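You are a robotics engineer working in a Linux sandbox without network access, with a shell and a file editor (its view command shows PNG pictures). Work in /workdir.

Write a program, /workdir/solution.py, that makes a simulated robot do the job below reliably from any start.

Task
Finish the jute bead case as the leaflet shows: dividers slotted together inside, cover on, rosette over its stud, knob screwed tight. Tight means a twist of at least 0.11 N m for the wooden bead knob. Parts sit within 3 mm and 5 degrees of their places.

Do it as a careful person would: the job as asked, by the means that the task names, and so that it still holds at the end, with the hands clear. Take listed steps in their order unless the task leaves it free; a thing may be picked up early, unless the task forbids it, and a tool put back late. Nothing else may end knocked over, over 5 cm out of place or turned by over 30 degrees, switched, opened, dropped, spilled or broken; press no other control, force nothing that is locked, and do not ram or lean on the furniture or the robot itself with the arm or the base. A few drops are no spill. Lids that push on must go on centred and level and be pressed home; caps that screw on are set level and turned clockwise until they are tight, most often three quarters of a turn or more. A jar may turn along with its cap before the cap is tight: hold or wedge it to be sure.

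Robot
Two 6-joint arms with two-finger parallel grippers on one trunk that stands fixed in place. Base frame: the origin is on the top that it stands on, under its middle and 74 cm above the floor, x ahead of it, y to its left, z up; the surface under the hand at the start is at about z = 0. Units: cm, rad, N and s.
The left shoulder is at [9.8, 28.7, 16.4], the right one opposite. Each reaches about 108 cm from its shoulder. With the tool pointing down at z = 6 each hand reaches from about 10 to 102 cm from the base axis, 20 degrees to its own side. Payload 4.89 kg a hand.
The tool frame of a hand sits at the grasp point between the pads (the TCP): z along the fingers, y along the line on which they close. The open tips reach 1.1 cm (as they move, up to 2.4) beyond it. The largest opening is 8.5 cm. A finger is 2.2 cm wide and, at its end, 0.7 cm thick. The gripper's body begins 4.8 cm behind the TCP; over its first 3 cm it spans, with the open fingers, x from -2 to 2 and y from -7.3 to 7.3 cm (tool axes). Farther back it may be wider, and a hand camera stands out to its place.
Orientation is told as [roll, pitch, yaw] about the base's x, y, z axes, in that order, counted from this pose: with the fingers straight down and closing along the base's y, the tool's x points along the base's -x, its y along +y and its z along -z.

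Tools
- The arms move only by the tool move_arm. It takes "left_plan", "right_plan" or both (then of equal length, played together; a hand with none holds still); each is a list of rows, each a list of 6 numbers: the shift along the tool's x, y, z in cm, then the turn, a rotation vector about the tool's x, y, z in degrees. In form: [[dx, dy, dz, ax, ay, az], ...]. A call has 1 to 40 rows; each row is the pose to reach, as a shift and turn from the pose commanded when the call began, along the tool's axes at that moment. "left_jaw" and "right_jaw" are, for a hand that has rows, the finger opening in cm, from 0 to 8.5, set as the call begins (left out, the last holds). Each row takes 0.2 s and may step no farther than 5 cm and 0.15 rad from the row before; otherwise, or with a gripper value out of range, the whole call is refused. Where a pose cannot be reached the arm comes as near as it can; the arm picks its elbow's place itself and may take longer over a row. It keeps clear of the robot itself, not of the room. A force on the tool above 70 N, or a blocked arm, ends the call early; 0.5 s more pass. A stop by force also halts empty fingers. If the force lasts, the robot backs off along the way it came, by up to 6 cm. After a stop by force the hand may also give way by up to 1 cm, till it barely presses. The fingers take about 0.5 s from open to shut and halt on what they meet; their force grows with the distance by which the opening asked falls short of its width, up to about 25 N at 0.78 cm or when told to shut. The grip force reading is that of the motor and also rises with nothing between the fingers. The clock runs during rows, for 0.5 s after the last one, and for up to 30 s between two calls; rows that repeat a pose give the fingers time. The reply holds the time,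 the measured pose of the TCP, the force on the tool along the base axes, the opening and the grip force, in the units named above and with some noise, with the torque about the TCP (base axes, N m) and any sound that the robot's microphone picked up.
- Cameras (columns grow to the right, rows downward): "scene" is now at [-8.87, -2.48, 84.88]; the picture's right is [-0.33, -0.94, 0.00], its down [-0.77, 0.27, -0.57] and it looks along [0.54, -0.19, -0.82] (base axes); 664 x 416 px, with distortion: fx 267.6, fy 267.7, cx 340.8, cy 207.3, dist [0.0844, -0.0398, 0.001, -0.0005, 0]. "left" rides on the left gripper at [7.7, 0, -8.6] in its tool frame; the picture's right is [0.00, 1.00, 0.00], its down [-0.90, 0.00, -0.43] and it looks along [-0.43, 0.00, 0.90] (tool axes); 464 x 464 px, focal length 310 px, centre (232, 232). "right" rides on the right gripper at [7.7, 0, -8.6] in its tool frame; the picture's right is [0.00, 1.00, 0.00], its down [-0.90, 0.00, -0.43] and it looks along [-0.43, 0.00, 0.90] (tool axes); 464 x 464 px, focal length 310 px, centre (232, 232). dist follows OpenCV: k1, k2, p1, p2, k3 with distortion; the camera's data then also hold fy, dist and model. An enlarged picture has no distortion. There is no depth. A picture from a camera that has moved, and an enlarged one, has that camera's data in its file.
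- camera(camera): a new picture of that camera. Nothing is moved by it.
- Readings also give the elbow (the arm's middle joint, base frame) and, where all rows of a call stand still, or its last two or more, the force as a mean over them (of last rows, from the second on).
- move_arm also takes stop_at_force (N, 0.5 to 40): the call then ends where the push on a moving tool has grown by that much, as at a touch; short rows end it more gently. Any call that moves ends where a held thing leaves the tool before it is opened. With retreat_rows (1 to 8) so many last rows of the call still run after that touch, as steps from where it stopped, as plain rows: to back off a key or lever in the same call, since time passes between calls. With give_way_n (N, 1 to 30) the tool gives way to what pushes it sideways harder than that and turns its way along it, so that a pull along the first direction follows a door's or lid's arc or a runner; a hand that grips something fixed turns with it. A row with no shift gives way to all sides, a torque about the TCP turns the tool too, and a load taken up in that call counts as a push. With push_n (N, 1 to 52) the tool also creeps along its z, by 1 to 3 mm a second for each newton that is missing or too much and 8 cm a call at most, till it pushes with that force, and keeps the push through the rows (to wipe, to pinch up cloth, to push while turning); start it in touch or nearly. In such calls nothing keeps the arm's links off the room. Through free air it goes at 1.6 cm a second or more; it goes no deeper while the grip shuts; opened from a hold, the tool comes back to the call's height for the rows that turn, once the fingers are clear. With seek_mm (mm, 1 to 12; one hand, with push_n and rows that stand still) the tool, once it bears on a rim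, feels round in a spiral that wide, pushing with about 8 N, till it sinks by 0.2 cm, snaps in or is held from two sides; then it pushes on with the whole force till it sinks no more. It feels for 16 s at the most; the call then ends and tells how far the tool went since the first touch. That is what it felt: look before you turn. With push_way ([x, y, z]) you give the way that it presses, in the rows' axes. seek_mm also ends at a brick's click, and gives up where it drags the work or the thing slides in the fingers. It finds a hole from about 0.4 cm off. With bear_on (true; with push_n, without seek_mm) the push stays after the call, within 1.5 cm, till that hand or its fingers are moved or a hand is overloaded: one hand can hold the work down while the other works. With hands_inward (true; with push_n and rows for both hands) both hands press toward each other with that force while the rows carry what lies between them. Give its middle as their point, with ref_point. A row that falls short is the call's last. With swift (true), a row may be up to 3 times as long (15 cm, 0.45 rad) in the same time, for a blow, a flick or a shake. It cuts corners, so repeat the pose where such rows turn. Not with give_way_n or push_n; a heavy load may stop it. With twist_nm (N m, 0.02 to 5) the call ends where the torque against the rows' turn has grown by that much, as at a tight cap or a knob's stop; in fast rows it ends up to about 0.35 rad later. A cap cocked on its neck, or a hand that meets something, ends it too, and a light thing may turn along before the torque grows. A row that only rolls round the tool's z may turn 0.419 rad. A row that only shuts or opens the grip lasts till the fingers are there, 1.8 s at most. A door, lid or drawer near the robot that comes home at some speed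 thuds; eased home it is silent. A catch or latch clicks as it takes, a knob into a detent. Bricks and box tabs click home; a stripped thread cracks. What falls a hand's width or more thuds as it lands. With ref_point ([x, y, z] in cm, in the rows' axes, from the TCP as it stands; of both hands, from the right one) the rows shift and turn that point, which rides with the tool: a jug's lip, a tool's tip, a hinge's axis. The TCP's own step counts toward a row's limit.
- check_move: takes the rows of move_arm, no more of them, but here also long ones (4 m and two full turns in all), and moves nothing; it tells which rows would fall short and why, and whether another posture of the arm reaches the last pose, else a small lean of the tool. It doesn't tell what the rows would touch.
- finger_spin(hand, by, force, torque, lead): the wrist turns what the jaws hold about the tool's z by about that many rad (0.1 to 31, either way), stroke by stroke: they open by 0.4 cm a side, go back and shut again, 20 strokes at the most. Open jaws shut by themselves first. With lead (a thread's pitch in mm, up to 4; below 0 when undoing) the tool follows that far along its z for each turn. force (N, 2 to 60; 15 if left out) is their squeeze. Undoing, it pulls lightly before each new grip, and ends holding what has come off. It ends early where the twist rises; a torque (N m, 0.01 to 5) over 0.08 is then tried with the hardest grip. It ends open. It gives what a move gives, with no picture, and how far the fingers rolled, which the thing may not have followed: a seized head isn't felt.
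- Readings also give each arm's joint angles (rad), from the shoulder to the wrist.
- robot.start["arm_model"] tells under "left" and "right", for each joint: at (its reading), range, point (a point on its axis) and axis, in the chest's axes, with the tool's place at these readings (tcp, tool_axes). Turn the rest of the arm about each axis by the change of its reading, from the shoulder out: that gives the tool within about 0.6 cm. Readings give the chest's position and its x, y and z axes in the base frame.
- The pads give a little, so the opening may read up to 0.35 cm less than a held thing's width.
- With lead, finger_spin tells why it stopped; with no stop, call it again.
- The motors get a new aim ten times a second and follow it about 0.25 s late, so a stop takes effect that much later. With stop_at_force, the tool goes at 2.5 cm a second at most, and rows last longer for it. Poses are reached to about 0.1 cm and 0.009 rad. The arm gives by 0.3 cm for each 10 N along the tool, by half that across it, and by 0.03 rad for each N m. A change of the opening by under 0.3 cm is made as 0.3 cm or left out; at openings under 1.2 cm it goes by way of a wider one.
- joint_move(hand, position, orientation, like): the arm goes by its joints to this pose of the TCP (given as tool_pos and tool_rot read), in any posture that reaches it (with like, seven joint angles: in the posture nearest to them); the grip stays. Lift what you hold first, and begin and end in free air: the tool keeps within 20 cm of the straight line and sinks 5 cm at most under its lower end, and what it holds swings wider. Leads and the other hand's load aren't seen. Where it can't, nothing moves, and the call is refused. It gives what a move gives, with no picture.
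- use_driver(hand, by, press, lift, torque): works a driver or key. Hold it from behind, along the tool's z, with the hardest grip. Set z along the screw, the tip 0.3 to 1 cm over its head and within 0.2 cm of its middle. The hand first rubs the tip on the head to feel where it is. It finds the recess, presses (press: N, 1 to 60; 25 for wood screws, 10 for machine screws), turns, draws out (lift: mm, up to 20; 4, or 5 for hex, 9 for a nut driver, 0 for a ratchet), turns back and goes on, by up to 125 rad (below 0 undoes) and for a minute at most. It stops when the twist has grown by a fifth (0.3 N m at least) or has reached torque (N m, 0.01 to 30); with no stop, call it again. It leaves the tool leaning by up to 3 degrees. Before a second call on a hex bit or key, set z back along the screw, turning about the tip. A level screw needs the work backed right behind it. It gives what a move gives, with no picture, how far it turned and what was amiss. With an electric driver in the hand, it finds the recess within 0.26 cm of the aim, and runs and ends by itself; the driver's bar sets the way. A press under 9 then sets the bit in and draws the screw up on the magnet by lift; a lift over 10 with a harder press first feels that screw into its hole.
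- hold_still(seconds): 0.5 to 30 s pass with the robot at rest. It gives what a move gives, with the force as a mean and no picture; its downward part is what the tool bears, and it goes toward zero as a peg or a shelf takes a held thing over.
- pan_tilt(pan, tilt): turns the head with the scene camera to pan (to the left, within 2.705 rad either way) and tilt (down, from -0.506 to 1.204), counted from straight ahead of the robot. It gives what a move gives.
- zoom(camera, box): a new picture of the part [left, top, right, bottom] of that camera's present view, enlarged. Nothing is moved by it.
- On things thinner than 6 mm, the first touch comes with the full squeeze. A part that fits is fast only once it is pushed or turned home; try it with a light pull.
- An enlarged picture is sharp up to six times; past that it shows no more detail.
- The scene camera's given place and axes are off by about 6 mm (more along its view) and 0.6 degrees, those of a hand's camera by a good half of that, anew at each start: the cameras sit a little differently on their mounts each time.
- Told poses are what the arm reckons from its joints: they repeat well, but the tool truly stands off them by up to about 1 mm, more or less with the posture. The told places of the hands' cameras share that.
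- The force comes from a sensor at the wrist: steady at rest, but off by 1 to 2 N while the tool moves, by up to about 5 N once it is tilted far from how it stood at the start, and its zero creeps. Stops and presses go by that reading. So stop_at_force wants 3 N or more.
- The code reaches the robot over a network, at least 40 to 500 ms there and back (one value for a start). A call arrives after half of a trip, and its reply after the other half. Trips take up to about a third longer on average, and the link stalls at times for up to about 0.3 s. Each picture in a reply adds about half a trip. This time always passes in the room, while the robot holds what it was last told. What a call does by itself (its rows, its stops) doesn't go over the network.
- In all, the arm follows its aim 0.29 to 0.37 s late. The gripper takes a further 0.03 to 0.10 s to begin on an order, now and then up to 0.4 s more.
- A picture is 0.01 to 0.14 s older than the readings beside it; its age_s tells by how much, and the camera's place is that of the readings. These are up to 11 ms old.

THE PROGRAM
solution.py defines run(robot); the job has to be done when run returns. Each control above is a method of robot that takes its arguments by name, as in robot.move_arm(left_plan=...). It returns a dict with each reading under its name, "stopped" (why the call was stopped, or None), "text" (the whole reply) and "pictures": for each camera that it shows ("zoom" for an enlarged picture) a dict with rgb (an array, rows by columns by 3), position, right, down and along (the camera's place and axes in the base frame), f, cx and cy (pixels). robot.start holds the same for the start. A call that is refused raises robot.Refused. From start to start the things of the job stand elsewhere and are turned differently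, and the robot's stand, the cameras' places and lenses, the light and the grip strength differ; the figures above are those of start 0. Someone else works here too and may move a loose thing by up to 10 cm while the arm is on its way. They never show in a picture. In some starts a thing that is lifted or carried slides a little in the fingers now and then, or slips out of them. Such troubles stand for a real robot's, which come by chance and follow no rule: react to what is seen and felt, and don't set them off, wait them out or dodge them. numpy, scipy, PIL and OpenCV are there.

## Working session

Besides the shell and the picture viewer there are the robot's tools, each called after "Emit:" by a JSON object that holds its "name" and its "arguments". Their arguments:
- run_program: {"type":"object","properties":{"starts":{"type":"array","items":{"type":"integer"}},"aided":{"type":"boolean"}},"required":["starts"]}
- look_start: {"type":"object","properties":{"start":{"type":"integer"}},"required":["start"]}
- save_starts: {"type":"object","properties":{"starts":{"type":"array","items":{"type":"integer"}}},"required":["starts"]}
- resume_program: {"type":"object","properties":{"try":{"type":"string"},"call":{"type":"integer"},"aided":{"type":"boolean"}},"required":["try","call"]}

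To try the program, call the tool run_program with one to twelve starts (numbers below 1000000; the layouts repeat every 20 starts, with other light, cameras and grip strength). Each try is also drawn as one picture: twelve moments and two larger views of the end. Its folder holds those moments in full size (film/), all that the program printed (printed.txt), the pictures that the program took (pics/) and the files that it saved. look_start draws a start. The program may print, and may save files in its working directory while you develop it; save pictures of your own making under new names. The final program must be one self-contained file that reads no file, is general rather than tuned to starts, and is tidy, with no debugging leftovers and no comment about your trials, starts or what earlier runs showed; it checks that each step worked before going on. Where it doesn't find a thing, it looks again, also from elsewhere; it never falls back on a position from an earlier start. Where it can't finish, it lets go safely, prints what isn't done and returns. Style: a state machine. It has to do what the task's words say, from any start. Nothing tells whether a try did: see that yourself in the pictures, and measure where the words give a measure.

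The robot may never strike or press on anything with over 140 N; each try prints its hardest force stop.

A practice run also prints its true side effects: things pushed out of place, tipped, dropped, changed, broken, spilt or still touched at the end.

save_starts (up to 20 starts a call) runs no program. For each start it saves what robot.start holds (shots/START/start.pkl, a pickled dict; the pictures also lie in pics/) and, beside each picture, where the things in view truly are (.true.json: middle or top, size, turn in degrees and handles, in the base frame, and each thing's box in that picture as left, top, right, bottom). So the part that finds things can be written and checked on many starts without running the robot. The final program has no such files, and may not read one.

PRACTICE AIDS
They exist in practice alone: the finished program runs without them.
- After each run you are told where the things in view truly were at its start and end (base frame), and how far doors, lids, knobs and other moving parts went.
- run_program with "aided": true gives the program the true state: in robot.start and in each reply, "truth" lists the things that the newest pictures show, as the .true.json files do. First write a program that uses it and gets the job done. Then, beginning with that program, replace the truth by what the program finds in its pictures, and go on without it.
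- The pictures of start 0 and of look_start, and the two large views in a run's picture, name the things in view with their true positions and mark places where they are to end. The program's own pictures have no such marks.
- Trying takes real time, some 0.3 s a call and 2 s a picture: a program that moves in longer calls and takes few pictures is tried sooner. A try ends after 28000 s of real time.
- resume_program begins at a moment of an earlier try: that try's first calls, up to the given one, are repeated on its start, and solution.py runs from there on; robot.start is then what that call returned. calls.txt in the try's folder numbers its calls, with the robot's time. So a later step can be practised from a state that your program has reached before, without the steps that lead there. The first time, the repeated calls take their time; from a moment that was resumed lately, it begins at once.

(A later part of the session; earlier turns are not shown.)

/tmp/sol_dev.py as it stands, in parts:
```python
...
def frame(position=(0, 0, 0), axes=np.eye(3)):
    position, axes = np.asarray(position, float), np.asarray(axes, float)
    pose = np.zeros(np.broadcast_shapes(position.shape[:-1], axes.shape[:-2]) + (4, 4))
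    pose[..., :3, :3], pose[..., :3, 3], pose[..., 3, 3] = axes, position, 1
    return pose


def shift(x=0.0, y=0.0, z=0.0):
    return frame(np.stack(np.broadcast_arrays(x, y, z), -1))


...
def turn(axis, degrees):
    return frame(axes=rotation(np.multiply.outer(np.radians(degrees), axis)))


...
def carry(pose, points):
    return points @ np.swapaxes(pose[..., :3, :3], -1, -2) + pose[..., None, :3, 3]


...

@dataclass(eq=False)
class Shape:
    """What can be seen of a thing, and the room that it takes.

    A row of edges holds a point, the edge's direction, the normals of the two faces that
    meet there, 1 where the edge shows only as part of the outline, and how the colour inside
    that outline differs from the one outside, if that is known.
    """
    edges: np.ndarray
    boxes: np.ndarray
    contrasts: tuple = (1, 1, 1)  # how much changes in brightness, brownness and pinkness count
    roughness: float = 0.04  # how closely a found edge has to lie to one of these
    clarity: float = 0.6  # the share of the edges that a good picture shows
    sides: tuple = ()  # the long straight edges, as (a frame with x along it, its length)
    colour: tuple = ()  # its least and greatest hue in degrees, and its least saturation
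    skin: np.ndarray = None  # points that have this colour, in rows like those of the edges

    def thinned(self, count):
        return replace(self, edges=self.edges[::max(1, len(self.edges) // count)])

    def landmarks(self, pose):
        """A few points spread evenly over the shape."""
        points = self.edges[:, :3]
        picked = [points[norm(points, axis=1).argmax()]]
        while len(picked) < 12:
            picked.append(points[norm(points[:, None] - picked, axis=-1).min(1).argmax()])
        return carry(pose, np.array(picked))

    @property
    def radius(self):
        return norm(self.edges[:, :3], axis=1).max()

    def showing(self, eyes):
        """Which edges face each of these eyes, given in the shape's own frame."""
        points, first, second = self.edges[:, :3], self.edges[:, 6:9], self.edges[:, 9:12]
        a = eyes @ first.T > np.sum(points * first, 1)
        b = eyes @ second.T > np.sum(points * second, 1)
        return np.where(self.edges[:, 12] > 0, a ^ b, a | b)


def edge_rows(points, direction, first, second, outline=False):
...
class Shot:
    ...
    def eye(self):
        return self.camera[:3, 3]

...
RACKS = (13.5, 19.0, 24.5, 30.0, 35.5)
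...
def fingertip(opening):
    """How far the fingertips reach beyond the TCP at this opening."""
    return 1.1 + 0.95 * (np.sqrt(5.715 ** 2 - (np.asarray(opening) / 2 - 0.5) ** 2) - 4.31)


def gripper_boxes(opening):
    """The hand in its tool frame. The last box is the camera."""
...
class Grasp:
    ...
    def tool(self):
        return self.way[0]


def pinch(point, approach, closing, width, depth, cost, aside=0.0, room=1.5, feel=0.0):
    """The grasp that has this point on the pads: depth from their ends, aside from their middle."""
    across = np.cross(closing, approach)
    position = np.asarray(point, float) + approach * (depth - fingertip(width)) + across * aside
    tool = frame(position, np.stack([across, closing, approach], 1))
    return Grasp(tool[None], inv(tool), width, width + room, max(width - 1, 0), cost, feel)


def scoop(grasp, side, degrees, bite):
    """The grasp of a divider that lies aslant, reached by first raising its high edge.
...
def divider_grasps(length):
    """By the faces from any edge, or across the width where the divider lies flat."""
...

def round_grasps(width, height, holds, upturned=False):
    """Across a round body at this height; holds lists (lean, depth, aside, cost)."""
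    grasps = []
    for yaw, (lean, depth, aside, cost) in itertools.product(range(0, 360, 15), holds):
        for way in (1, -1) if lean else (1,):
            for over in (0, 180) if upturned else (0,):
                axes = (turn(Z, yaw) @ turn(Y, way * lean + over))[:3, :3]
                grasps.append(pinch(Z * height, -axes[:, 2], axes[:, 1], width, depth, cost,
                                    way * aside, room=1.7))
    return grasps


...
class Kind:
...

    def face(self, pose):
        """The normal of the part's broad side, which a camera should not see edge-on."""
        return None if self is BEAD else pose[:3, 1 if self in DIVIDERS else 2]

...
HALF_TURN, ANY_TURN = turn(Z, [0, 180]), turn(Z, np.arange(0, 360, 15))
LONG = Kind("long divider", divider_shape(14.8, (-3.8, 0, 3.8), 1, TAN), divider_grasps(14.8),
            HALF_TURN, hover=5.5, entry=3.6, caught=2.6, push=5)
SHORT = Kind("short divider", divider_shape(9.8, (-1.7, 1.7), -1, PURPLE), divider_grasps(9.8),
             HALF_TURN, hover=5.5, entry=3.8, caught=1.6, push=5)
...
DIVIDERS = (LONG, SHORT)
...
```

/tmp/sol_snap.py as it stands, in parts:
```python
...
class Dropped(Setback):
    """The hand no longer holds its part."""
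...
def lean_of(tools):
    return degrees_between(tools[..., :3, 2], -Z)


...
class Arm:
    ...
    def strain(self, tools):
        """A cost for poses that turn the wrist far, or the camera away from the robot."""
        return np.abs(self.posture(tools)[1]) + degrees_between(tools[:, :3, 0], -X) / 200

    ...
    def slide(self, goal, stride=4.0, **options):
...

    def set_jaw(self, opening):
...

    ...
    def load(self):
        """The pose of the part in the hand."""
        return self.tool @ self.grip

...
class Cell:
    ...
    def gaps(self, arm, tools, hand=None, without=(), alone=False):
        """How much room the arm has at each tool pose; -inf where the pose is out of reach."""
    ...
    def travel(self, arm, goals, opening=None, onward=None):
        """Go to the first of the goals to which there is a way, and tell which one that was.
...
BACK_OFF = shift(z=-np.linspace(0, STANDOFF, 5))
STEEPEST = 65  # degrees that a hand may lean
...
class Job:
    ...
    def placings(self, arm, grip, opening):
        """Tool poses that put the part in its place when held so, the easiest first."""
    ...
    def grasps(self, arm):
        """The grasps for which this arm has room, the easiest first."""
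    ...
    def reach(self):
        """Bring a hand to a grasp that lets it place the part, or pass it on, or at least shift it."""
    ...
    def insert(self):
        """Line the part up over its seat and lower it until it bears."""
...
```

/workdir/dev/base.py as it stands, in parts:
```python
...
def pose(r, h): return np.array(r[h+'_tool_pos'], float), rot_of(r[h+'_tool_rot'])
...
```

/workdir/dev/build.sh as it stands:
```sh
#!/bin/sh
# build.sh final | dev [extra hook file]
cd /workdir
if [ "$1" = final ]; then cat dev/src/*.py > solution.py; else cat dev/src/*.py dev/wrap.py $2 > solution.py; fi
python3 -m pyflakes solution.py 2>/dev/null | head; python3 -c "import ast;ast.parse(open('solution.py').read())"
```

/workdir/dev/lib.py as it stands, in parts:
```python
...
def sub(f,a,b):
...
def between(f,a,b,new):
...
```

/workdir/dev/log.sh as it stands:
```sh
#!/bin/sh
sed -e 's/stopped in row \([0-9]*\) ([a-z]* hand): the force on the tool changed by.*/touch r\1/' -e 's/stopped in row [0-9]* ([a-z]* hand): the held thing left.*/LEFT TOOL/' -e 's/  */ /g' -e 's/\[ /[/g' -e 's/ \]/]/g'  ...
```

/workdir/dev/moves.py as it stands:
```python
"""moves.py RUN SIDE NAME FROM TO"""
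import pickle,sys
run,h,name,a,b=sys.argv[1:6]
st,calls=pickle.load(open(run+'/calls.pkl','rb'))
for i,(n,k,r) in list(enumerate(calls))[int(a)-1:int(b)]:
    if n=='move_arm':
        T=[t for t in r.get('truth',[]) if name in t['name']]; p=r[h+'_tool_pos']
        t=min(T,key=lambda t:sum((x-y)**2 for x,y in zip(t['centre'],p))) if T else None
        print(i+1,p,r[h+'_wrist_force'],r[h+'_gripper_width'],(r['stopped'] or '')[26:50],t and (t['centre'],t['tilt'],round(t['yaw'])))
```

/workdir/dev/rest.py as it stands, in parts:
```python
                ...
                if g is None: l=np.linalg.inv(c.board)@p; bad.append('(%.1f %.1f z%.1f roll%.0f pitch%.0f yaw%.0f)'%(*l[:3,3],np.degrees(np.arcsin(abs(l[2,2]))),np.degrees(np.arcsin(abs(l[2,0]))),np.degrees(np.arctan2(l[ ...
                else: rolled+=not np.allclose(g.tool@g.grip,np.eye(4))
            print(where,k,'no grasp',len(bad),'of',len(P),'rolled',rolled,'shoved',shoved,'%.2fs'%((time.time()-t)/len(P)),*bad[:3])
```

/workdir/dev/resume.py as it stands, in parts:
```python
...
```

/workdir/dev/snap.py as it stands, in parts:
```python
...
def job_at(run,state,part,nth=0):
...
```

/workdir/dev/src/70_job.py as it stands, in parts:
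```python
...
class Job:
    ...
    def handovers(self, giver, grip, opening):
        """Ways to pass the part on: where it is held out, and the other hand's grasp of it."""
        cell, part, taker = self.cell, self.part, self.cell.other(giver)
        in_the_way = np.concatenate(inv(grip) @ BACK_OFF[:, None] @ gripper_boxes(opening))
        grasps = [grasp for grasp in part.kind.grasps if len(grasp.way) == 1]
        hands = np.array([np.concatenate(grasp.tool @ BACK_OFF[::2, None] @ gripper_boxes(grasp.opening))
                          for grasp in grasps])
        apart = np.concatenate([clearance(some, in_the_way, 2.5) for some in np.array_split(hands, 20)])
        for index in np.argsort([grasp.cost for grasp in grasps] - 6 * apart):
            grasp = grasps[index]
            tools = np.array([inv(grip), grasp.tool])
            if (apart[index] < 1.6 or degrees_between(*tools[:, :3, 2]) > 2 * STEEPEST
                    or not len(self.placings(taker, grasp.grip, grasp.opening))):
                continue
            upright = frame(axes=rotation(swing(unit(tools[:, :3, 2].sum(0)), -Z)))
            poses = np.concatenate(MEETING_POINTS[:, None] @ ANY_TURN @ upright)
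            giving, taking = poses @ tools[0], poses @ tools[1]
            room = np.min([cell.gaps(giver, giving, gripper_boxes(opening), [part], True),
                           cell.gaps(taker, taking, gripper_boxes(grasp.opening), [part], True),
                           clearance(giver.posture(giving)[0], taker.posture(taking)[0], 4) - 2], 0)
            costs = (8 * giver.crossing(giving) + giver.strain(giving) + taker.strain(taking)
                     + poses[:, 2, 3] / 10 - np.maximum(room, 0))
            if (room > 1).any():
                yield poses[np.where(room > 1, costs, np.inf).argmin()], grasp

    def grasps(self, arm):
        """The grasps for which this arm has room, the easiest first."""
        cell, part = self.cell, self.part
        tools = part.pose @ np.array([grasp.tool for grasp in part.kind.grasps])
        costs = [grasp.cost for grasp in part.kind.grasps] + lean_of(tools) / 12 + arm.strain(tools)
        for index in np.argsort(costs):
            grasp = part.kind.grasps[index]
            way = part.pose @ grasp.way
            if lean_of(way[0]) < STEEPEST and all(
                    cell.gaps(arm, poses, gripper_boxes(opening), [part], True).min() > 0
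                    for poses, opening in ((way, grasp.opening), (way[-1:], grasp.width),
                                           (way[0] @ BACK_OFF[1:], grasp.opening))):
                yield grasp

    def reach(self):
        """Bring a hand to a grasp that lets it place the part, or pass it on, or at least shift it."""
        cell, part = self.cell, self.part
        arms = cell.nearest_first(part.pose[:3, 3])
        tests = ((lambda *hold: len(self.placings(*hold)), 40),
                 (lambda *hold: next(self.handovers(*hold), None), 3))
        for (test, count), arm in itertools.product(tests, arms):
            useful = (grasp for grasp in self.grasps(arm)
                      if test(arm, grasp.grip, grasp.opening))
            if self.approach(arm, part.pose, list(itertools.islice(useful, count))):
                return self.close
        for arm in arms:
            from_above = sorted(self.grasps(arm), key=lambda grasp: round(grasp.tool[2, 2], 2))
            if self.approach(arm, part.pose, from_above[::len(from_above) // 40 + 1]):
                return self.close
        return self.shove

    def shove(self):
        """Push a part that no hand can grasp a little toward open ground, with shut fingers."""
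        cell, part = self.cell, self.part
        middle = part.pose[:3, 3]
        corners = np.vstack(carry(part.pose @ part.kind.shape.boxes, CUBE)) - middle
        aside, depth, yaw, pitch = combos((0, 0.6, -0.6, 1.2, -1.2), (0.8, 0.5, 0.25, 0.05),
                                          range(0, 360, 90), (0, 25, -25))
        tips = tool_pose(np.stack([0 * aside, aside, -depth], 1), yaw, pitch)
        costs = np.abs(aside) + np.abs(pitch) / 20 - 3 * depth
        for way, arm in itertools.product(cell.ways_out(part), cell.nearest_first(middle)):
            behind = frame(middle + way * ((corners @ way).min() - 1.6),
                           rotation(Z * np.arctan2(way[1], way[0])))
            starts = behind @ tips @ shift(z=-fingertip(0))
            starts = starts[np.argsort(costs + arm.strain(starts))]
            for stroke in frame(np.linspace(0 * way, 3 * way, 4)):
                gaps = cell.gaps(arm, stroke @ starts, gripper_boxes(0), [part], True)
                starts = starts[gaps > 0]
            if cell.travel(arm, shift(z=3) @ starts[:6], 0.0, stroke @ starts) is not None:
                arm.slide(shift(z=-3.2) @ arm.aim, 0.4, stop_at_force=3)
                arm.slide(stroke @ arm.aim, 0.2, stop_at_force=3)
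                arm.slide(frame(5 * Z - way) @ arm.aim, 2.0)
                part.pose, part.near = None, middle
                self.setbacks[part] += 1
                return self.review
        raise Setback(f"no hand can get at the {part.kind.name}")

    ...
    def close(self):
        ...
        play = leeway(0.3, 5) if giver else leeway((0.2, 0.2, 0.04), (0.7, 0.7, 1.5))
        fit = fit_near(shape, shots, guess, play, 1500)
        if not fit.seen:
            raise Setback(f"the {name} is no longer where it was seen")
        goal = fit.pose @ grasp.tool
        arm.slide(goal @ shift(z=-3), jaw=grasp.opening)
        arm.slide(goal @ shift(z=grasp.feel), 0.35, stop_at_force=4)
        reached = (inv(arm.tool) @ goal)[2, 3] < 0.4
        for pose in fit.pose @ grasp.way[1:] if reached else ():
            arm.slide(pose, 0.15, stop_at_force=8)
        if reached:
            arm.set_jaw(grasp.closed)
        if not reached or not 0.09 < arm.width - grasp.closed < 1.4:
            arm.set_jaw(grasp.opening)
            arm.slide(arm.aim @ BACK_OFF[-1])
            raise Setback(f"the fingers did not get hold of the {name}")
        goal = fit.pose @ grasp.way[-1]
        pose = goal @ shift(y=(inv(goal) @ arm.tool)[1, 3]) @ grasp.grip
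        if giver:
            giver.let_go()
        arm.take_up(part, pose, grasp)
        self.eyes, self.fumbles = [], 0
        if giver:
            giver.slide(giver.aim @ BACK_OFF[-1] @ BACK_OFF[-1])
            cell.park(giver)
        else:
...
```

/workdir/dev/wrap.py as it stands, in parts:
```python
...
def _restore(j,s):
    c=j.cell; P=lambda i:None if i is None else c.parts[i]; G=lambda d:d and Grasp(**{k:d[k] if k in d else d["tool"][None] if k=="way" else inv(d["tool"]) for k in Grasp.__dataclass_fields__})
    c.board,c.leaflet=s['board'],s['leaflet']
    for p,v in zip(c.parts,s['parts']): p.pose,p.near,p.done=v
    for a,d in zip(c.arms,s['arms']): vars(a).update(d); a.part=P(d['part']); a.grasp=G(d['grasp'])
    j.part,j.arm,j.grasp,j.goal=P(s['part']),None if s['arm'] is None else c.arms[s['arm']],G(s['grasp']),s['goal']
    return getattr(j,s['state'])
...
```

```bash
cd /workdir && python3 dev/moves.py runs/036_start59 left short 1 28;  python3 dev/moves.py runs/036_start59 left short 47 52; python3 dev/moves.py runs/036_start59 left short 71 77; python3 - <<'E'
import pickle
st,calls=pickle.load(open('runs/036_start59/calls.pkl','rb'))
for i in (20,22,25,44): print(calls[i][2].get('left_tool_rot'),[t for t in calls[i][2].get('truth',[]) if 'short' in t['name']][:1])
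E
```

```text
2 [41.91, 27.45, 7.07] [1.6, 0.0, 0.0] 1.8  ([32.5, 30.5, 2.8], 0, 0)
4 [40.27, 26.81, 6.06] [1.8, -0.5, -0.3] 1.8  ([32.5, 30.5, 2.8], 0, 0)
5 [38.07, 25.51, 4.53] [1.3, 0.4, -0.8] 1.8  ([32.7, 22.3, 1.6], 108, 0)
6 [38.07, 24.96, 4.31] [0.9, 0.7, -0.5] 1.8  ([32.7, 22.3, 1.6], 108, 0)
7 [38.04, 24.26, 5.6] [1.2, 0.5, -0.8] 1.8  ([32.7, 22.3, 1.5], 107, 0)
8 [38.06, 23.6, 4.83] [1.5, 0.7, 0.0] 1.8  ([32.7, 22.3, 1.5], 107, 0)
9 [38.06, 23.6, 4.82] [1.6, 0.8, -0.1] 0.0  ([32.7, 22.3, 1.5], 107, 0)
10 [38.06, 23.6, 4.82] [1.4, 0.7, -0.1] 1.8  ([32.7, 22.3, 1.5], 107, 0)
11 [41.84, 25.77, 7.36] [0.7, 0.4, -0.7] 1.8  ([32.7, 22.3, 1.5], 107, 0)
13 [42.21, 25.36, 10.57] [0.0, -0.4, -0.5] 1.8  ([32.5, 30.5, 2.8], 0, 0)
16 [31.61, 27.97, 11.34] [0.3, -0.7, -0.2] 1.8  ([32.5, 30.5, 2.8], 0, 0)
19 [42.15, 27.3, 6.47] [1.1, 0.0, -0.5] 1.8  ([32.5, 30.5, 2.8], 0, 0)
21 [40.69, 26.4, 5.49] [1.2, 0.0, -0.1] 1.8  ([32.5, 30.5, 2.8], 0, 0)
22 [38.44, 25.15, 4.06] [1.0, 0.2, 0.2] 1.8  ([32.7, 22.3, 1.5], 107, 0)
23 [38.44, 24.6, 3.83] [0.6, -0.1, -0.6] 1.8  ([32.7, 22.3, 1.5], 107, 0)
24 [38.33, 23.97, 5.1] [1.0, -0.4, -0.5] 1.8  ([32.7, 21.9, 2.1], 128, 0)
25 [38.36, 23.27, 4.41] [1.3, -0.2, -0.9] 1.8  ([32.7, 21.9, 2.1], 129, 0)
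26 [38.38, 23.33, 4.4] [1.2, 3.0, -0.3] 0.32  ([32.8, 21.7, 2.4], 140, -1)
27 [38.4, 23.27, 10.34] [1.0, -0.1, -1.5] 0.0 d): the held thing left  ([33.3, 22.4, 2.2], 90, -11)
28 [38.4, 23.27, 10.33] [1.1, 0.0, -1.1] 1.8  ([33.3, 22.4, 2.2], 90, -11)
48 [37.28, 21.55, 7.34] [0.1, -0.6, 0.0] 4.81  ([33.3, 22.4, 2.2], 90, -11)
49 [37.32, 21.58, 4.11] [0.2, -0.4, 1.3] 4.81 nd): the force on the to ([33.3, 22.4, 2.2], 90, -11)
50 [37.33, 21.56, 4.26] [-1.3, -2.1, 5.1] 3.83  ([33.2, 22.4, 2.2], 90, -13)
51 [37.33, 21.56, 9.02] [0.0, -0.3, -0.2] 2.84 d): the held thing left  ([33.5, 22.6, 2.2], 90, -9)
52 [37.35, 21.56, 9.04] [-0.2, -0.4, 0.0] 4.84  ([33.5, 22.6, 2.2], 90, -9)
72 [40.14, 25.56, 6.52] [1.5, 0.0, 0.3] 1.76  ([33.5, 22.6, 2.2], 90, -9)
73 [38.73, 24.35, 4.24] [0.9, 0.3, 0.1] 1.76  ([33.5, 22.6, 2.2], 90, -9)
74 [38.57, 23.96, 4.23] [1.2, 0.4, -0.1] 1.8  ([33.5, 22.6, 2.2], 90, -9)
75 [38.45, 22.75, 6.82] [0.8, 0.5, 0.3] 1.76  ([33.4, 22.3, 2.2], 90, -14)
76 [38.33, 22.28, 5.95] [1.7, 0.9, 0.3] 1.76  ([33.4, 22.3, 2.2], 90, -14)
77 [38.33, 22.28, 5.94] [1.4, 0.5, 0.4] 0.0  ([33.4, 22.3, 2.2], 90, -14)
[-0.936, 0.609, -0.67] [{'name': 'short card divider', 'centre': [32.7, 22.3, 1.5], 'size': [9.8, 0.3, 3.8], 'yaw': 0.0, 'tilt': 107, 'foot_top_z': [0.8, 2.2]}]
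[-0.944, 0.616, -0.675] [{'name': 'short card divider', 'centre': [32.7, 22.3, 1.5], 'size': [9.8, 0.3, 3.8], 'yaw': 0.0, 'tilt': 107, 'foot_top_z': [0.8, 2.2]}]
[-0.934, 0.613, -0.67] [{'name': 'short card divider', 'centre': [32.8, 21.7, 2.4], 'size': [9.8, 0.3, 3.8], 'yaw': -1.0, 'tilt': 140, 'foot_top_z': [0.9, 4.0]}]
None [{'name': 'short card divider', 'centre': [33.3, 22.4, 2.2], 'size': [9.8, 0.3, 3.8], 'yaw': -11.0, 'tilt': 90, 'foot_top_z': [2.0, 2.3]}]
```

```bash
cd /workdir && python3 - <<'E'
import cv2,numpy as np
ims=[cv2.resize(cv2.imread(f'runs/036_start59/pics/{n}_zoom.png'),(560,560)) for n in (170,174,178,204,208,230)]
cv2.imwrite('pics/a.png',np.vstack([np.hstack(ims[:3]),np.hstack(ims[3:])]))
E
```

```text
(no output)
```

View /workdir/pics/a.png

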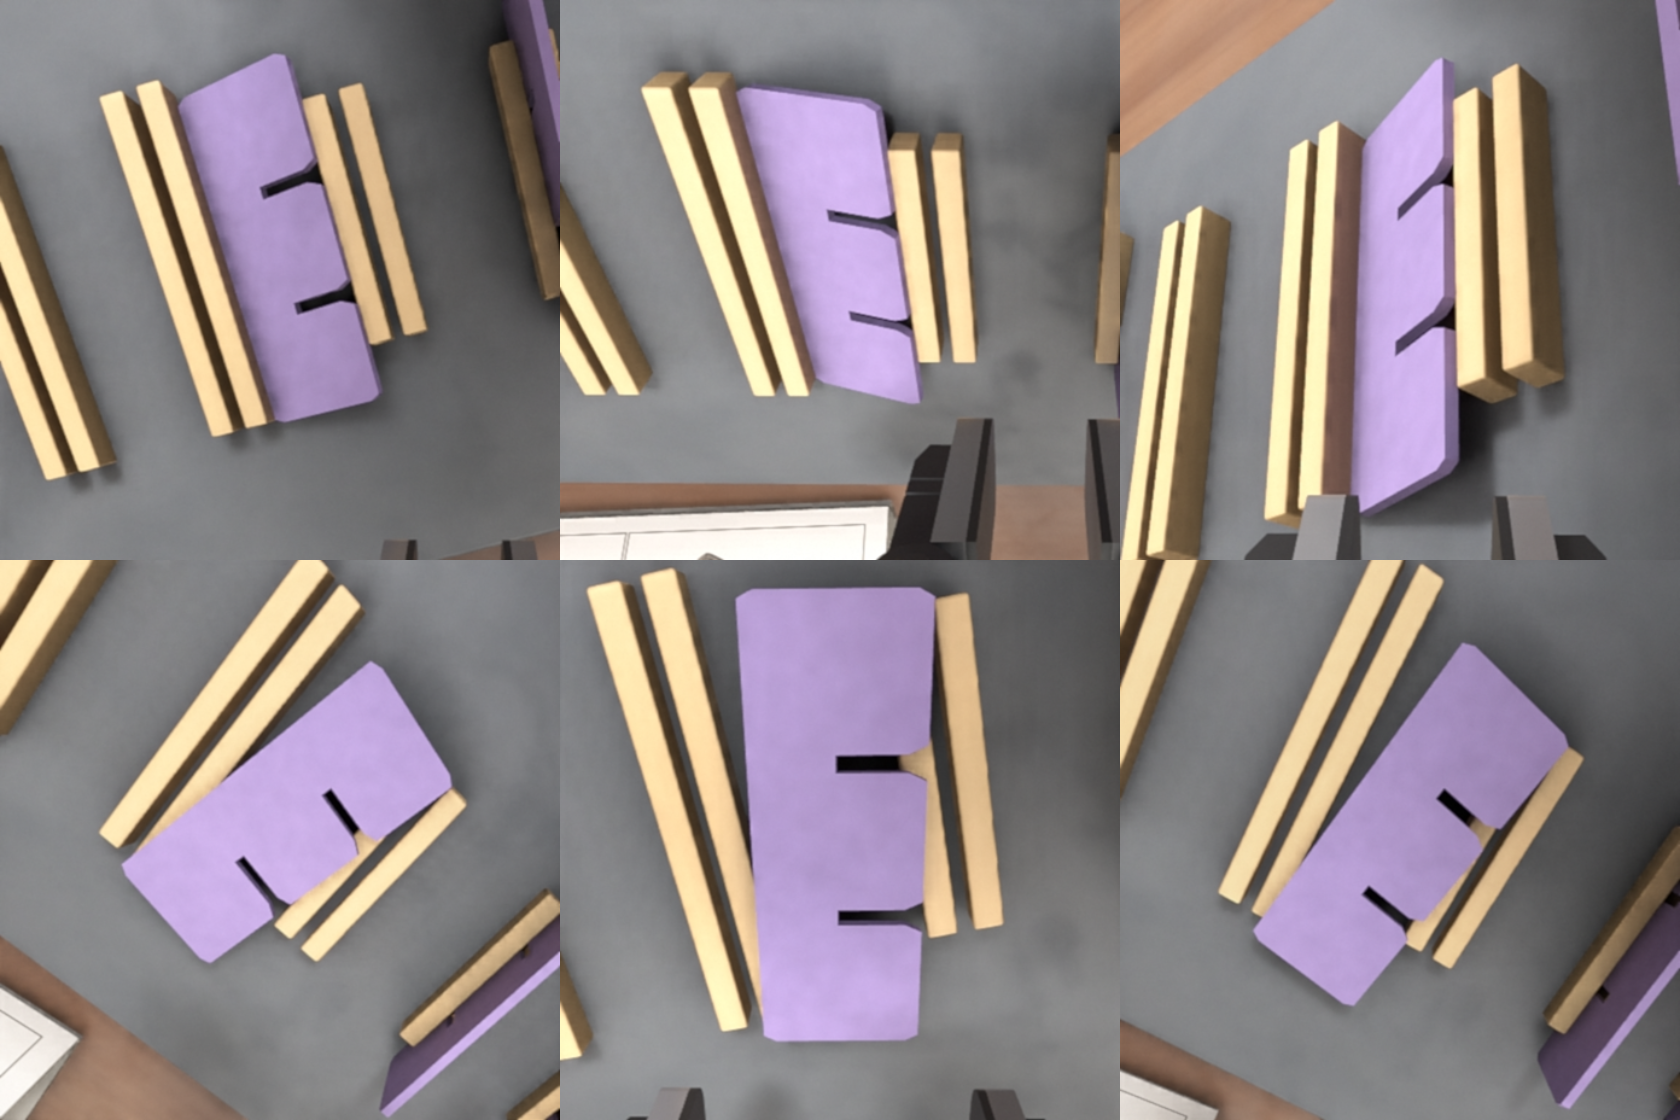

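```bash
cd /workdir && python3 - <<'E'
import sys; sys.path.insert(0,'dev')
from lib import sub,between
sub('30',"(-half, half), (low, 1.9))","(-half, half), (low, 2.0))")
between('30',"def scoop(","def divider_grasps",'''def scoop(grasp, side, along, degrees, bite):
    """The grasp of a divider that lies aslant, reached by first raising its high edge.

    With the hand turned by these degrees and shifted along that edge, one finger bites under it
    and swings the divider up about its low edge.
    """
    sense = np.sign(degrees)
    edge, pivot = shift(0, 0.15 * sense * side, 1.9 * side * np.array([1, -1]))
    corners = carry(grasp.tool, np.array([(x, 0, fingertip(grasp.opening)) for x in (1.1, -1.1)]))
    shallow = shift(along, 0, side * (1.9 - bite - np.min(side * corners[:, 2]))) @ grasp.tool
    hooked = edge @ turn(X, degrees) @ inv(edge) @ shift(y=sense * side * (0.3 - grasp.opening) / 2)
    beside = shift(z=0.35 * side / np.sin(np.radians(abs(degrees)))) @ hooked
    raised, steep = pivot @ turn(X, [degrees, 50 * sense + degrees / 4]) @ inv(pivot)
    way = [*(np.array([beside, hooked, raised, steep]) @ shallow), steep @ grasp.tool]
    return replace(grasp, way=np.array(way), cost=21 + abs(along) + abs(degrees) / 8 - 14 * bite)


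''')
between('30',"        for x, lean in itertools.product((half - 1.2, half - 0.5, half - 0.05)","    return grasps",'''        for lean in (0, 25, 50):
            approach = turn(Y, lean * side * way)[:3, 2] * -side
            grasp = pinch(((half - 1.2) * way, 0, 1.9 * side), approach, Y * closing, 0.3, 1.3, 0)
            grasps += [scoop(grasp, side, along * way, sense * degrees, bite)
                       for along, sense, degrees, bite
                       in itertools.product((0, 0.7, 1.15), (1, -1), (20, 32, 44, 55), (0.65, 0.4))]
''')
E
rm /tmp/rest_*.pkl; python3 dev/rest.py
cat > /tmp/sc2.py <<'E'
import sys; sys.path.insert(0,'/workdir/dev')
import snap,numpy as np,itertools
m,j=snap.job_at('runs/036_start59','reach',2,1); c=j.cell
np.set_printoptions(precision=2,suppress=True)
p=j.part.pose
for a in c.arms:
  for g in itertools.islice(j.grasps(a),12):
    w=g.way[1]; tip=m.fingertip(g.opening)
    C=m.carry(w,np.array([(x,y,tip) for y in (.9,-.9) for x in (1.1,-1.1)]))
    print(a.side,'cost %.1f'%g.cost,'lean %.0f'%m.lean_of(p@g.tool),'z',w[:3,2],'corners',C[np.argsort(np.abs(C[:,1]))[:2]].ravel(),'gap %.2f'%c.gaps(a,p@g.way,m.gripper_boxes(g.opening),[j.part],True).min())
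E
python3 /tmp/sc2.py
```

```text
rack 0 no grasp 0 of 60 rolled 18 shoved 1 0.25s
rack 1 no grasp 0 of 60 rolled 13 shoved 0 0.09s
rack 2 no grasp 0 of 60 rolled 22 shoved 2 0.15s
rack 4 no grasp 1 of 60 rolled 14 shoved 1 0.12s (39.6 -0.4 z0.8 roll19 pitch1 yaw88)
way 0 no grasp 0 of 60 rolled 1 shoved 0 0.01s
way 1 no grasp 0 of 60 rolled 1 shoved 0 0.02s
way 2 no grasp 0 of 60 rolled 1 shoved 0 0.03s
way 4 no grasp 0 of 60 rolled 4 shoved 0 0.05s
left cost 19.9 lean 18 z [0.   0.82 0.57] corners [-5.95 -0.35 -0.05 -3.75 -0.35 -0.05] gap 0.22
left cost 19.9 lean 18 z [0.   0.82 0.57] corners [ 3.75 -0.35 -0.05  5.95 -0.35 -0.05] gap 0.17
left cost 22.0 lean 29 z [0.   0.69 0.72] corners [-3.75  0.43 -1.61 -5.95  0.43 -1.61] gap 0.00
left cost 23.4 lean 18 z [0.   0.82 0.57] corners [-3.75  0.48 -1.67 -5.95  0.48 -1.67] gap 0.29
left cost 23.4 lean 18 z [0.   0.82 0.57] corners [ 5.95  0.48 -1.67  3.75  0.48 -1.67] gap 0.21
left cost 22.0 lean 38 z [0.42 0.63 0.65] corners [-3.3  -0.22 -2.28 -5.3   0.43 -1.61] gap 0.07
left cost 23.4 lean 30 z [0.42 0.74 0.52] corners [-3.3  -0.28 -2.2  -5.3   0.48 -1.67] gap 0.18
right cost 19.9 lean 18 z [0.   0.82 0.57] corners [-5.95 -0.35 -0.05 -3.75 -0.35 -0.05] gap 0.22
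right cost 19.9 lean 18 z [0.   0.82 0.57] corners [ 3.75 -0.35 -0.05  5.95 -0.35 -0.05] gap 0.17
right cost 19.9 lean 18 z [0.   0.82 0.57] corners [ 3.75 -0.35 -0.05  5.95 -0.35 -0.05] gap 0.17
right cost 19.9 lean 18 z [0.   0.82 0.57] corners [-5.95 -0.35 -0.05 -3.75 -0.35 -0.05] gap 0.22
right cost 22.0 lean 29 z [0.   0.69 0.72] corners [-3.75  0.43 -1.61 -5.95  0.43 -1.61] gap 0.00
right cost 23.4 lean 18 z [0.   0.82 0.57] corners [-3.75  0.48 -1.67 -5.95  0.48 -1.67] gap 0.29
right cost 23.4 lean 18 z [0.   0.82 0.57] corners [ 5.95  0.48 -1.67  3.75  0.48 -1.67] gap 0.21
right cost 23.4 lean 31 z [-0.42  0.74  0.52] corners [ 3.3  -0.28 -2.2   5.3   0.48 -1.67] gap 0.11
right cost 22.0 lean 29 z [0.   0.69 0.72] corners [-3.75  0.43 -1.61 -5.95  0.43 -1.61] gap 0.00
right cost 23.4 lean 18 z [0.   0.82 0.57] corners [ 5.95  0.48 -1.67  3.75  0.48 -1.67] gap 0.21
right cost 23.4 lean 18 z [0.   0.82 0.57] corners [-3.75  0.48 -1.67 -5.95  0.48 -1.67] gap 0.29
right cost 23.4 lean 31 z [-0.42  0.74  0.52] corners [ 3.3  -0.28 -2.2   5.3   0.48 -1.67] gap 0.11
```

```bash
cd /workdir && cat > dev/hook_rack.py <<'E'

SETBACKS_PER_PART=40; _N=Counter(); _RNG=np.random.default_rng(SEED); _LASTG=[None]
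def _onstate(j,nm):
    h=j.holder
    if nm=='close' and not h:
        g=j.grasp; print('   GRASP way',len(g.way),'cost %.1f'%g.cost,'w',g.width,'axis',g.tool[:3,2],'at',g.tool[:3,3])
    if j.part is j.cell.cover: return lambda: None
    if nm=='carry_over':
        i=j.cell.parts.index(h.part)
        if _N[i]<DROPS[i] and len(j.placings(h,h.grip,h.grasp.opening)):
            _N[i]+=1; c=j.cell; side=-1 if i else _RNG.choice([-1,1])
            at=c.board@shift(RACKS[i]+side*_RNG.uniform(0.3,3.5),_RNG.normal()*.5,_RNG.uniform(6,9))@turn(Z,90+_RNG.normal()*3)@turn(X,_RNG.normal()*12)
            goals=at@HALF_TURN@inv(h.grip); goals=goals[np.argsort(h.strain(goals))]
            if c.travel(h,goals) is None: return
            print('INJECT',i); h.part,p=None,h.part; h.set_jaw(3); h.part=p
            def f(): raise Dropped('injected')
            return f
E
(echo 'SEED=1; DROPS=[0,3,5,3,3]'; cat dev/hook_rack.py) > /tmp/h.py; python3 dev/resume.py runs/034_start47 reach 1 0 /tmp/h.py
```

```text
resume runs/034_start47 call 73 (offset 0 )
```

Emit:
{"name": "resume_program", "arguments": {"try": "034_start47", "call": 73, "aided": true}}

```text
start 47: the program ran to its end; ended at 2078 s after 1030 calls; force stops 0; side effects: none; picture: runs/037_start47/film.png
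truly, at the start (base frame, cm): long card divider middle [32.5, 9.0, 2.8], turned 0.0 degrees; long card divider middle [32.5, 14.5, 2.8], turned 0.0 degrees; short card divider middle [32.5, 20.0, 2.8], turned 0.0 degrees; short card divider middle [32.5, 25.5, 2.8], turned 0.0 degrees; short card divider middle [32.5, 31.0, 2.8], turned 0.0 degrees; bead case cover middle [38.1, -23.9, 3.2], turned -81.0 degrees; pierced rosette middle [21.8, -36.6, 1.4], turned 131.0 degrees; wooden bead knob middle [40.2, -46.0, 1.1], turned -177.0 degrees; bead case leaflet middle [59.9, 6.0, 13.3], turned -94.0 degrees; jute bead case middle [32.5, -4.5, 3.5], turned -90.0 degrees; project board middle [32.5, -4.5, 1.4], turned -90.0 degrees
truly, at the end (base frame, cm): long card divider middle [34.4, -4.5, 3.3], turned -90.0 degrees; long card divider middle [30.9, -4.5, 3.3], turned -90.0 degrees; short card divider middle [33.9, 17.2, 1.5], turned 0.0 degrees; short card divider middle [32.7, 25.5, 2.8], turned 0.0 degrees; short card divider middle [32.7, 31.0, 2.8], turned 0.0 degrees; bead case cover middle [38.2, -23.9, 3.2], turned -81.0 degrees; pierced rosette middle [21.8, -36.6, 1.4], turned 131.0 degrees; wooden bead knob middle [40.2, -46.0, 1.1], turned -177.0 degrees; jute bead case middle [32.6, -4.5, 3.5], turned -90.0 degrees; bead case leaflet middle [59.9, 6.0, 13.3], turned -94.0 degrees
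setbacks 23 | Not done: short divider, short divider, short divider, cover, rosette, knob.
```

```bash
cd /workdir && W=150 dev/log.sh runs/037_start47 | grep -v ' spot \| measure \| check ' | sed 's/ f[0-9]* / /;s/sup \([0-9.]*\) st [0-9.]* \[[^]]*\]\/\[[^]]*\] sc [0-9]*/\1/' | head -90
```

```text
[reach] [close]  GRASP way 1 cost 0.0 w 0.3 axis [-0. -0. -1.] at [0. 0. 2.72]
 #3 close long x1 1.22 [32.47 14.54 2.82] tilt 0.2 yaw -179.9 ERR [-0.03 0.04 0.02] T 0 yaw 0
[carry_over] INJECT 1
Setback: injected
 #27 grounded long x2 1.25 [32.36 12.82 2.15] tilt 89.8 yaw -163.1 ERR [-0.04 0.12 -0.05] T 90 yaw 17
[reach] [close]  GRASP way 1 cost 5.9 w 3.8 axis [-0. -1. -0.] at [-6.7 1.57 0.]
 #34 close long x1 0.88 [32.35 12.75 2.16] tilt 89.8 yaw -163.0 ERR [-0.05 0.05 -0.04] T 90 yaw 17
[close]  #48 close long x2 0.94 [28.07 -0.32 13.56] tilt 44.7 yaw 11.8 ERR [-0.03 -0.02 -0.04] T 45 yaw -168
[carry_over] INJECT 1
Setback: injected
 #84 grounded long x2 1.19 [32.77 13.91 2.15] tilt 88.2 yaw 179.3 ERR [-0.03 0.01 -0.05] T 90 yaw 179
[reach] [close]  GRASP way 5 cost 18.1 w 0.3 axis [0. -0.69 -0.72] at [-6.9 1.73 3.05]
 #87 close long x1 0.87 [32.75 13.97 2.16] tilt 88.3 yaw 179.6 ERR [-0.05 0.07 -0.04] T 90 yaw 179
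Setback: the fingers did not get hold of the long divider
 #117 grounded long x2 1.27 [32.96 11.81 1.54] tilt 74.7 yaw -180.0 ERR [-0.04 0.11 0.04] T 75 yaw -180
[reach] [close]  GRASP way 5 cost 18.8 w 0.3 axis [0. -0.82 -0.57] at [-6.2 1.82 2.61]
 #120 close long x1 1.09 [32.92 11.8 1.54] tilt 74.6 yaw -180.0 ERR [-0.08 0.1 0.04] T 75 yaw -180
[carry_over] INJECT 1
Setback: injected
 #148 grounded long x2 1.21 [32.58 10.53 1.88] tilt 66.8 yaw 0.1 ERR [-0.02 0.03 0.08] T 62 yaw 180
[reach] [close]  GRASP way 5 cost 18.8 w 0.3 axis [0. -0.82 -0.57] at [6.2 1.82 2.61]
 #151 close long x1 0.92 [32.54 10.46 1.89] tilt 66.8 yaw -0.1 ERR [-0.06 -0.04 0.09] T 62 yaw 180
Setback: the fingers did not get hold of the long divider
 #166 grounded long x2 1.17 [32.51 10.96 1.78] tilt 69.3 yaw 0.8 ERR [-0.09 0.06 0.08] T 67 yaw -179
[reach] [close]  GRASP way 5 cost 18.8 w 0.3 axis [0. -0.82 -0.57] at [6.2 1.82 2.61]
 #169 close long x1 1.05 [32.55 10.93 1.78] tilt 69.0 yaw 0.7 ERR [-0.05 0.03 0.08] T 67 yaw -179
Setback: the fingers did not get hold of the long divider
 #190 grounded long x4 1.13 [32.56 11.41 1.69] tilt 69.0 yaw 2.4 ERR [-0.04 0.11 -0.01] T 68 yaw -1
[close]  GRASP way 5 cost 17.0 w 0.3 axis [0. -0.53 -0.85] at [7.35 1.55 3.59]
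 #200 close long x1 1.20 [32.55 11.33 1.69] tilt 68.9 yaw 2.5 ERR [-0.05 0.03 -0.01] T 68 yaw -178
[insert]  #217 left [30.8, 1.67, 7.36] F [0.0, -0.1, 1.4] w 0.29 touch r18
The long divider is seen 0.4 mm and 0.8 degrees from its place.
 #227 grounded short x2 1.21 [32.51 20.05 2.8] tilt 0.4 yaw -179.9 ERR [0.01 0.05 0.] T 0 yaw 0
[reach] [close]  GRASP way 1 cost 0.0 w 0.3 axis [-0. -0. -1.] at [0. 0. 2.72]
 #230 close short x1 1.29 [32.51 20.02 2.8] tilt 0.4 yaw -179.9 ERR [0.01 0.02 0.] T 0 yaw 0
[carry_over] INJECT 2
Setback: injected
 #254 grounded short x2 1.18 [32.48 16.53 1.72] tilt 69.8 yaw 178.1 ERR [-0.02 0.03 0.02] T 69 yaw -2
[reach] [shove]  #257 left [25.93, 17.12, 3.28] F [0.0, -0.3, -0.6] w 0.0 touch r10
 #258 left [27.44, 17.1, 3.27] F [-0.6, -0.5, -0.2] w 0.0 touch r10
[review]  #263 review jute x2 1.04 [32.45 -4.48 3.52] tilt 0.0 yaw 90.0 ERR [-0.05 0.02 0.02] T 0 yaw -90
 #278 grounded short x2 1.21 [33.6 16.9 1.63] tilt 72.1 yaw -179.9 ERR [-0. 0. 0.03] T 70 yaw 0
[reach] [close]  GRASP way 5 cost 23.4 w 0.3 axis [0.42 0.74 -0.52] at [-5.33 -2.22 2.89]
 #281 close short x1 1.15 [33.61 16.91 1.63] tilt 71.9 yaw 179.9 ERR [0.01 0.01 0.03] T 70 yaw 0
Setback: the fingers did not get hold of the short divider
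 #297 grounded short x2 1.23 [33.61 17.04 1.62] tilt 72.2 yaw -179.4 ERR [0.01 0.04 0.02] T 71 yaw 1
[reach] [close]  GRASP way 5 cost 23.4 w 0.3 axis [0.42 0.74 -0.52] at [-5.33 -2.22 2.89]
 #300 close short x1 1.29 [33.57 17.02 1.62] tilt 72.1 yaw -179.3 ERR [-0.03 0.02 0.02] T 71 yaw 1
Setback: the fingers did not get hold of the short divider
 #316 grounded short x2 1.12 [33.57 17.14 1.44] tilt 80.8 yaw 180.0 ERR [-0.03 -0.06 -0.16] T 73 yaw 0
 #322 left [27.04, 17.16, 3.28] F [-0.6, -0.5, 0.0] w 0.0 touch r10
 #323 left [27.09, 17.15, 3.29] F [-0.1, -0.3, 0.3] w 0.0 touch r3
[review]  #328 review jute x2 1.07 [32.43 -4.48 3.52] tilt 0.0 yaw 90.0 ERR [-0.07 0.02 0.02] T 0 yaw -90
 #348 grounded short x2 1.12 [33.56 17.21 1.47] tilt 77.3 yaw -0.0 ERR [-0.04 0.01 -0.03] T 73 yaw 0
[reach] [shove]  #351 left [27.04, 17.24, 3.28] F [0.3, -0.5, 0.1] w 0.0 touch r10
 #352 left [27.13, 17.21, 3.29] F [-0.1, -0.7, 0.0] w 0.0 touch r2
[review]  #357 review jute x2 1.05 [32.43 -4.48 3.52] tilt 0.0 yaw 90.0 ERR [-0.07 0.02 0.02] T 0 yaw -90
 #372 grounded short x2 1.18 [33.54 17.22 1.46] tilt 77.5 yaw 179.9 ERR [-0.06 0.02 -0.04] T 73 yaw 0
[reach] [shove]  #375 left [27.0, 17.26, 3.26] F [0.2, -0.8, 0.7] w 0.0 touch r10
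 #376 left [27.06, 17.25, 3.29] F [0.0, -0.4, -0.2] w 0.0 touch r3
[review]  #381 review jute x2 1.01 [32.43 -4.47 3.52] tilt 0.0 yaw 90.0 ERR [-0.07 0.03 0.02] T 0 yaw -90
 #396 grounded short x2 1.18 [33.56 17.23 1.5] tilt 77.6 yaw -180.0 ERR [-0.04 0.03 -0.] T 73 yaw 0
[reach] [shove]  #399 left [27.1, 17.23, 3.28] F [-0.5, -0.4, 0.5] w 0.0 touch r10
 #400 left [27.18, 17.24, 3.29] F [-0.6, -0.4, 0.1] w 0.0 touch r3
[review]  #405 review jute x2 1.11 [32.46 -4.48 3.51] tilt 0.0 yaw 90.0 ERR [-0.04 0.02 0.01] T 0 yaw -90
 #420 grounded short x2 1.19 [33.54 17.23 1.48] tilt 77.7 yaw 179.9 ERR [-0.06 0.03 -0.02] T 73 yaw 0
[reach] [shove]  #423 left [27.04, 17.24, 3.24] F [-0.6, -0.2, 0.0] w 0.0 touch r10
 #424 left [27.11, 17.22, 3.29] F [-0.8, -0.3, 0.3] w 0.0 touch r2
[review]  #429 review jute x2 1.03 [32.45 -4.48 3.52] tilt 0.0 yaw 90.0 ERR [-0.05 0.02 0.02] T 0 yaw -90
 #444 grounded short x2 1.17 [33.55 17.26 1.51] tilt 77.4 yaw -179.9 ERR [-0.05 0.06 0.01] T 73 yaw 0
[reach] [shove]  #447 left [27.08, 17.22, 3.26] F [-0.4, -0.5, 0.4] w 0.0 touch r10
 #448 left [27.61, 17.24, 3.28] F [-1.0, -0.7, -0.1] w 0.0 touch r5
[review]  #453 review jute x2 1.00 [32.43 -4.49 3.53] tilt 0.0 yaw 90.0 ERR [-0.07 0.01 0.03] T 0 yaw -90
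 #468 grounded short x2 1.25 [33.64 17.3 1.52] tilt 75.5 yaw 180.0 ERR [-0.06 0.1 0.02] T 74 yaw 0
[reach] [shove]  #471 left [27.11, 17.26, 3.3] F [-0.2, -1.0, 0.4] w 0.0 touch r10
 #472 left [27.2, 17.27, 3.28] F [-0.3, -0.5, -0.3] w 0.0 touch r3
[review]  #477 review jute x2 1.05 [32.43 -4.49 3.52] tilt 0.0 yaw 90.0 ERR [-0.07 0.01 0.02] T 0 yaw -90
 #492 grounded short x2 1.17 [33.63 17.26 1.46] tilt 81.4 yaw -179.9 ERR [-0.07 0.06 -0.04] T 74 yaw 0
[reach] [shove]  #495 left [27.05, 17.29, 3.27] F [-0.1, -0.2, 0.3] w 0.0 touch r10
 #496 left [27.13, 17.28, 3.28] F [-0.5, -0.1, -0.2] w 0.0 touch r2
[review]  #501 review jute x2 1.07 [32.44 -4.47 3.51] tilt 0.0 yaw 90.0 ERR [-0.06 0.03 0.01] T 0 yaw -90
 #516 grounded short x2 1.21 [33.63 17.3 1.46] tilt 77.8 yaw 179.8 ERR [-0.07 0.1 -0.04] T 74 yaw 0
[reach] [shove]  #519 left [27.12, 17.29, 3.29] F [-0.5, -0.7, -0.1] w 0.0 touch r10
 #520 left [27.2, 17.28, 3.3] F [0.0, -0.3, 0.1] w 0.0 touch r3
[review]  #525 review jute x2 1.01 [32.44 -4.48 3.52] tilt 0.0 yaw 90.0 ERR [-0.06 0.02 0.02] T 0 yaw -90
 #540 grounded short x2 1.15 [33.65 17.24 1.48] tilt 78.0 yaw -180.0 ERR [-0.05 0.04 -0.02] T 74 yaw 0
[reach] [shove]  #543 left [27.18, 17.26, 3.26] F [-0.3, -0.5, 0.0] w 0.0 touch r10
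 #544 left [27.35, 17.2, 3.29] F [-0.3, -0.8, -0.3] w 0.0 touch r3
[review]  #549 review jute x2 1.01 [32.44 -4.47 3.52] tilt 0.0 yaw 90.0 ERR [-0.06 0.03 0.02] T 0 yaw -90
 #564 grounded short x2 1.18 [33.64 17.26 1.5] tilt 80.6 yaw -180.0 ERR [-0.06 0.06 -0.] T 74 yaw 0
```

```bash
cd /workdir && rm -rf /tmp/src_scoop && cp -r dev/src /tmp/src_scoop && python3 - <<'E'
import sys; sys.path.insert(0,'dev')
from lib import sub,between
between('30',"@dataclass(eq=False)\nclass Grasp","def round_grasps",'''@dataclass(eq=False)
class Grasp:
    tool: np.ndarray  # in the part's frame
    width: float
    opening: float
    closed: float  # the opening asked for to hold the part
    cost: float
    feel: float  # how much deeper the fingers go, unless they touch something

    @property
    def grip(self):
        """The part in the tool's frame."""
        return inv(self.tool)


def pinch(point, approach, closing, width, depth, cost, aside=0.0, room=1.5, feel=0.0):
    """The grasp that has this point on the pads: depth from their ends, aside from their middle."""
    across = np.cross(closing, approach)
    position = np.asarray(point, float) + approach * (depth - fingertip(width)) + across * aside
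    tool = frame(position, np.stack([across, closing, approach], 1))
    return Grasp(tool, width, width + room, max(width - 1, 0), cost, feel)


def face_grasps(length):
    """Of a divider by its faces, from any edge."""
    half, grasps = length / 2, []
    for closing, side, way in itertools.product((1, -1), repeat=3):
        for x, lean in itertools.product({0, 1.9, 3.4, half - 1.4}, (0, 12, -12, 25, -25, 45, -45)):
            if x or way > 0:
                approach = turn(Y, lean)[:3, 2] * -side
                grasps.append(pinch((x * way, 0, 1.9 * side), approach, Y * closing, 0.3,
                                    1.6 - abs(lean) / 100, x + abs(lean) / 8))
        for lean, z in ((0, 0), (30, 0.8), (55, 1.4)):
            approach = turn(Y, -lean * side * way)[:3, 0] * -way
            grasps.append(pinch((half * way, 0, z * side), approach, Y * closing, 0.3, 1.8, 6))
    return grasps


def edge_grasps(length, pose):
    """Across the width of a divider that lies flat or aslant: square to it, or with level tips."""
    half, grasps = length / 2, []
    roll = np.degrees(np.arctan2(pose[2, 2], pose[2, 1]))
    square = 180 * round(roll / 180)
    level = np.clip(roll - square, -30, 30)
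    stations = np.outer((1, -1), (half - 0.2, half - 0.7, half - 1.4, half - 2.4, 2.0, 0.0))
    for (slant, depth), x, lean, closing in itertools.product(
            ((0, 0.7), (0, 0.08), (level, 0.5), (level, -0.1)), np.unique(stations), (0, 20, -20),
            (1, -1)):
        sine, cosine = np.sin(np.radians(abs(slant))), np.cos(np.radians(slant))
        axes = (turn(X, square + slant) @ turn(Z, lean))[:3, :3]
        point = x * X - 1.9 * sine * turn(X, square + slant)[:3, 1]
        at_end = abs(x) > half - 0.5
        if not (lean and at_end):
            grasps.append(pinch(point, -axes[:, 1], closing * axes[:, 2], 3.8 * cosine + 0.3 * sine,
                                depth - abs(lean) / 160, 8 - 3 * depth + abs(lean) / 4 + 3 * at_end,
                                0.7 * np.sign(lean) * closing, room=1.0, feel=0.5))
    return grasps


''')
sub('30',"TAN), divider_grasps(14.8)","TAN), face_grasps(14.8)")
sub('30',"PURPLE), divider_grasps(9.8)","PURPLE), face_grasps(9.8)")
sub('30','''    def face(self, pose):''','''    def grasps_at(self, pose):
        """The grasps with which to pick the part up where it lies so."""
        if self in DIVIDERS:
            return self.grasps + edge_grasps(2 * self.shape.boxes[0, 0, 0], pose)
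        return self.grasps

    def face(self, pose):''')
sub('70',"        grasps = [grasp for grasp in part.kind.grasps if len(grasp.way) == 1]\n","        grasps = part.kind.grasps\n")
between('70',"        tools = part.pose @ np.array([grasp.tool for grasp in part.kind.grasps])","    def reach(",'''        grasps = part.kind.grasps_at(part.pose)
        tools = part.pose @ np.array([grasp.tool for grasp in grasps])
        costs = [grasp.cost for grasp in grasps] + lean_of(tools) / 12 + arm.strain(tools)
        for index in np.argsort(costs):
            grasp, way = grasps[index], tools[index] @ BACK_OFF
            if lean_of(way[0]) < STEEPEST and all(
                    cell.gaps(arm, poses, gripper_boxes(opening), [part], True).min() > 0
                    for poses, opening in ((way[:1], grasp.width), (way, grasp.opening))):
                yield grasp

''')
sub('70','''        for pose in fit.pose @ grasp.way[1:] if reached else ():
            arm.slide(pose, 0.15, stop_at_force=8)
''','')
sub('70',"        goal = fit.pose @ grasp.way[-1]\n","")
sub('70','''                arm.slide(stroke @ arm.aim, 0.2, stop_at_force=3)
''','''                arm.slide(shift(z=0.15) @ arm.aim)
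                arm.slide(stroke @ arm.aim, 0.2, stop_at_force=4)
''')
sub('dev/rest.py',"rolled+=not np.allclose(g.tool@g.grip,np.eye(4))","rolled+=g.width>3 and abs(g.tool[2,1])<.99")
sub('dev/wrap.py','''d[k] if k in d else d["tool"][None] if k=="way" else inv(d["tool"])''','''d[k] if k in d else inv(d["grip"])''')
sub('dev/hook_rack.py',"'   GRASP way',len(g.way),","'   GRASP',")
E
python3 dev/rest.py
```

```text
rack 0 no grasp 0 of 60 rolled 18 shoved 8 0.22s
rack 1 no grasp 0 of 60 rolled 27 shoved 0 0.05s
rack 2 no grasp 0 of 60 rolled 10 shoved 15 0.30s
rack 4 no grasp 1 of 60 rolled 26 shoved 1 0.07s (39.6 -0.4 z0.8 roll19 pitch1 yaw88)
way 0 no grasp 0 of 60 rolled 6 shoved 0 0.03s
way 1 no grasp 0 of 60 rolled 5 shoved 0 0.03s
way 2 no grasp 0 of 60 rolled 3 shoved 1 0.05s
way 4 no grasp 0 of 60 rolled 2 shoved 3 0.07s
```

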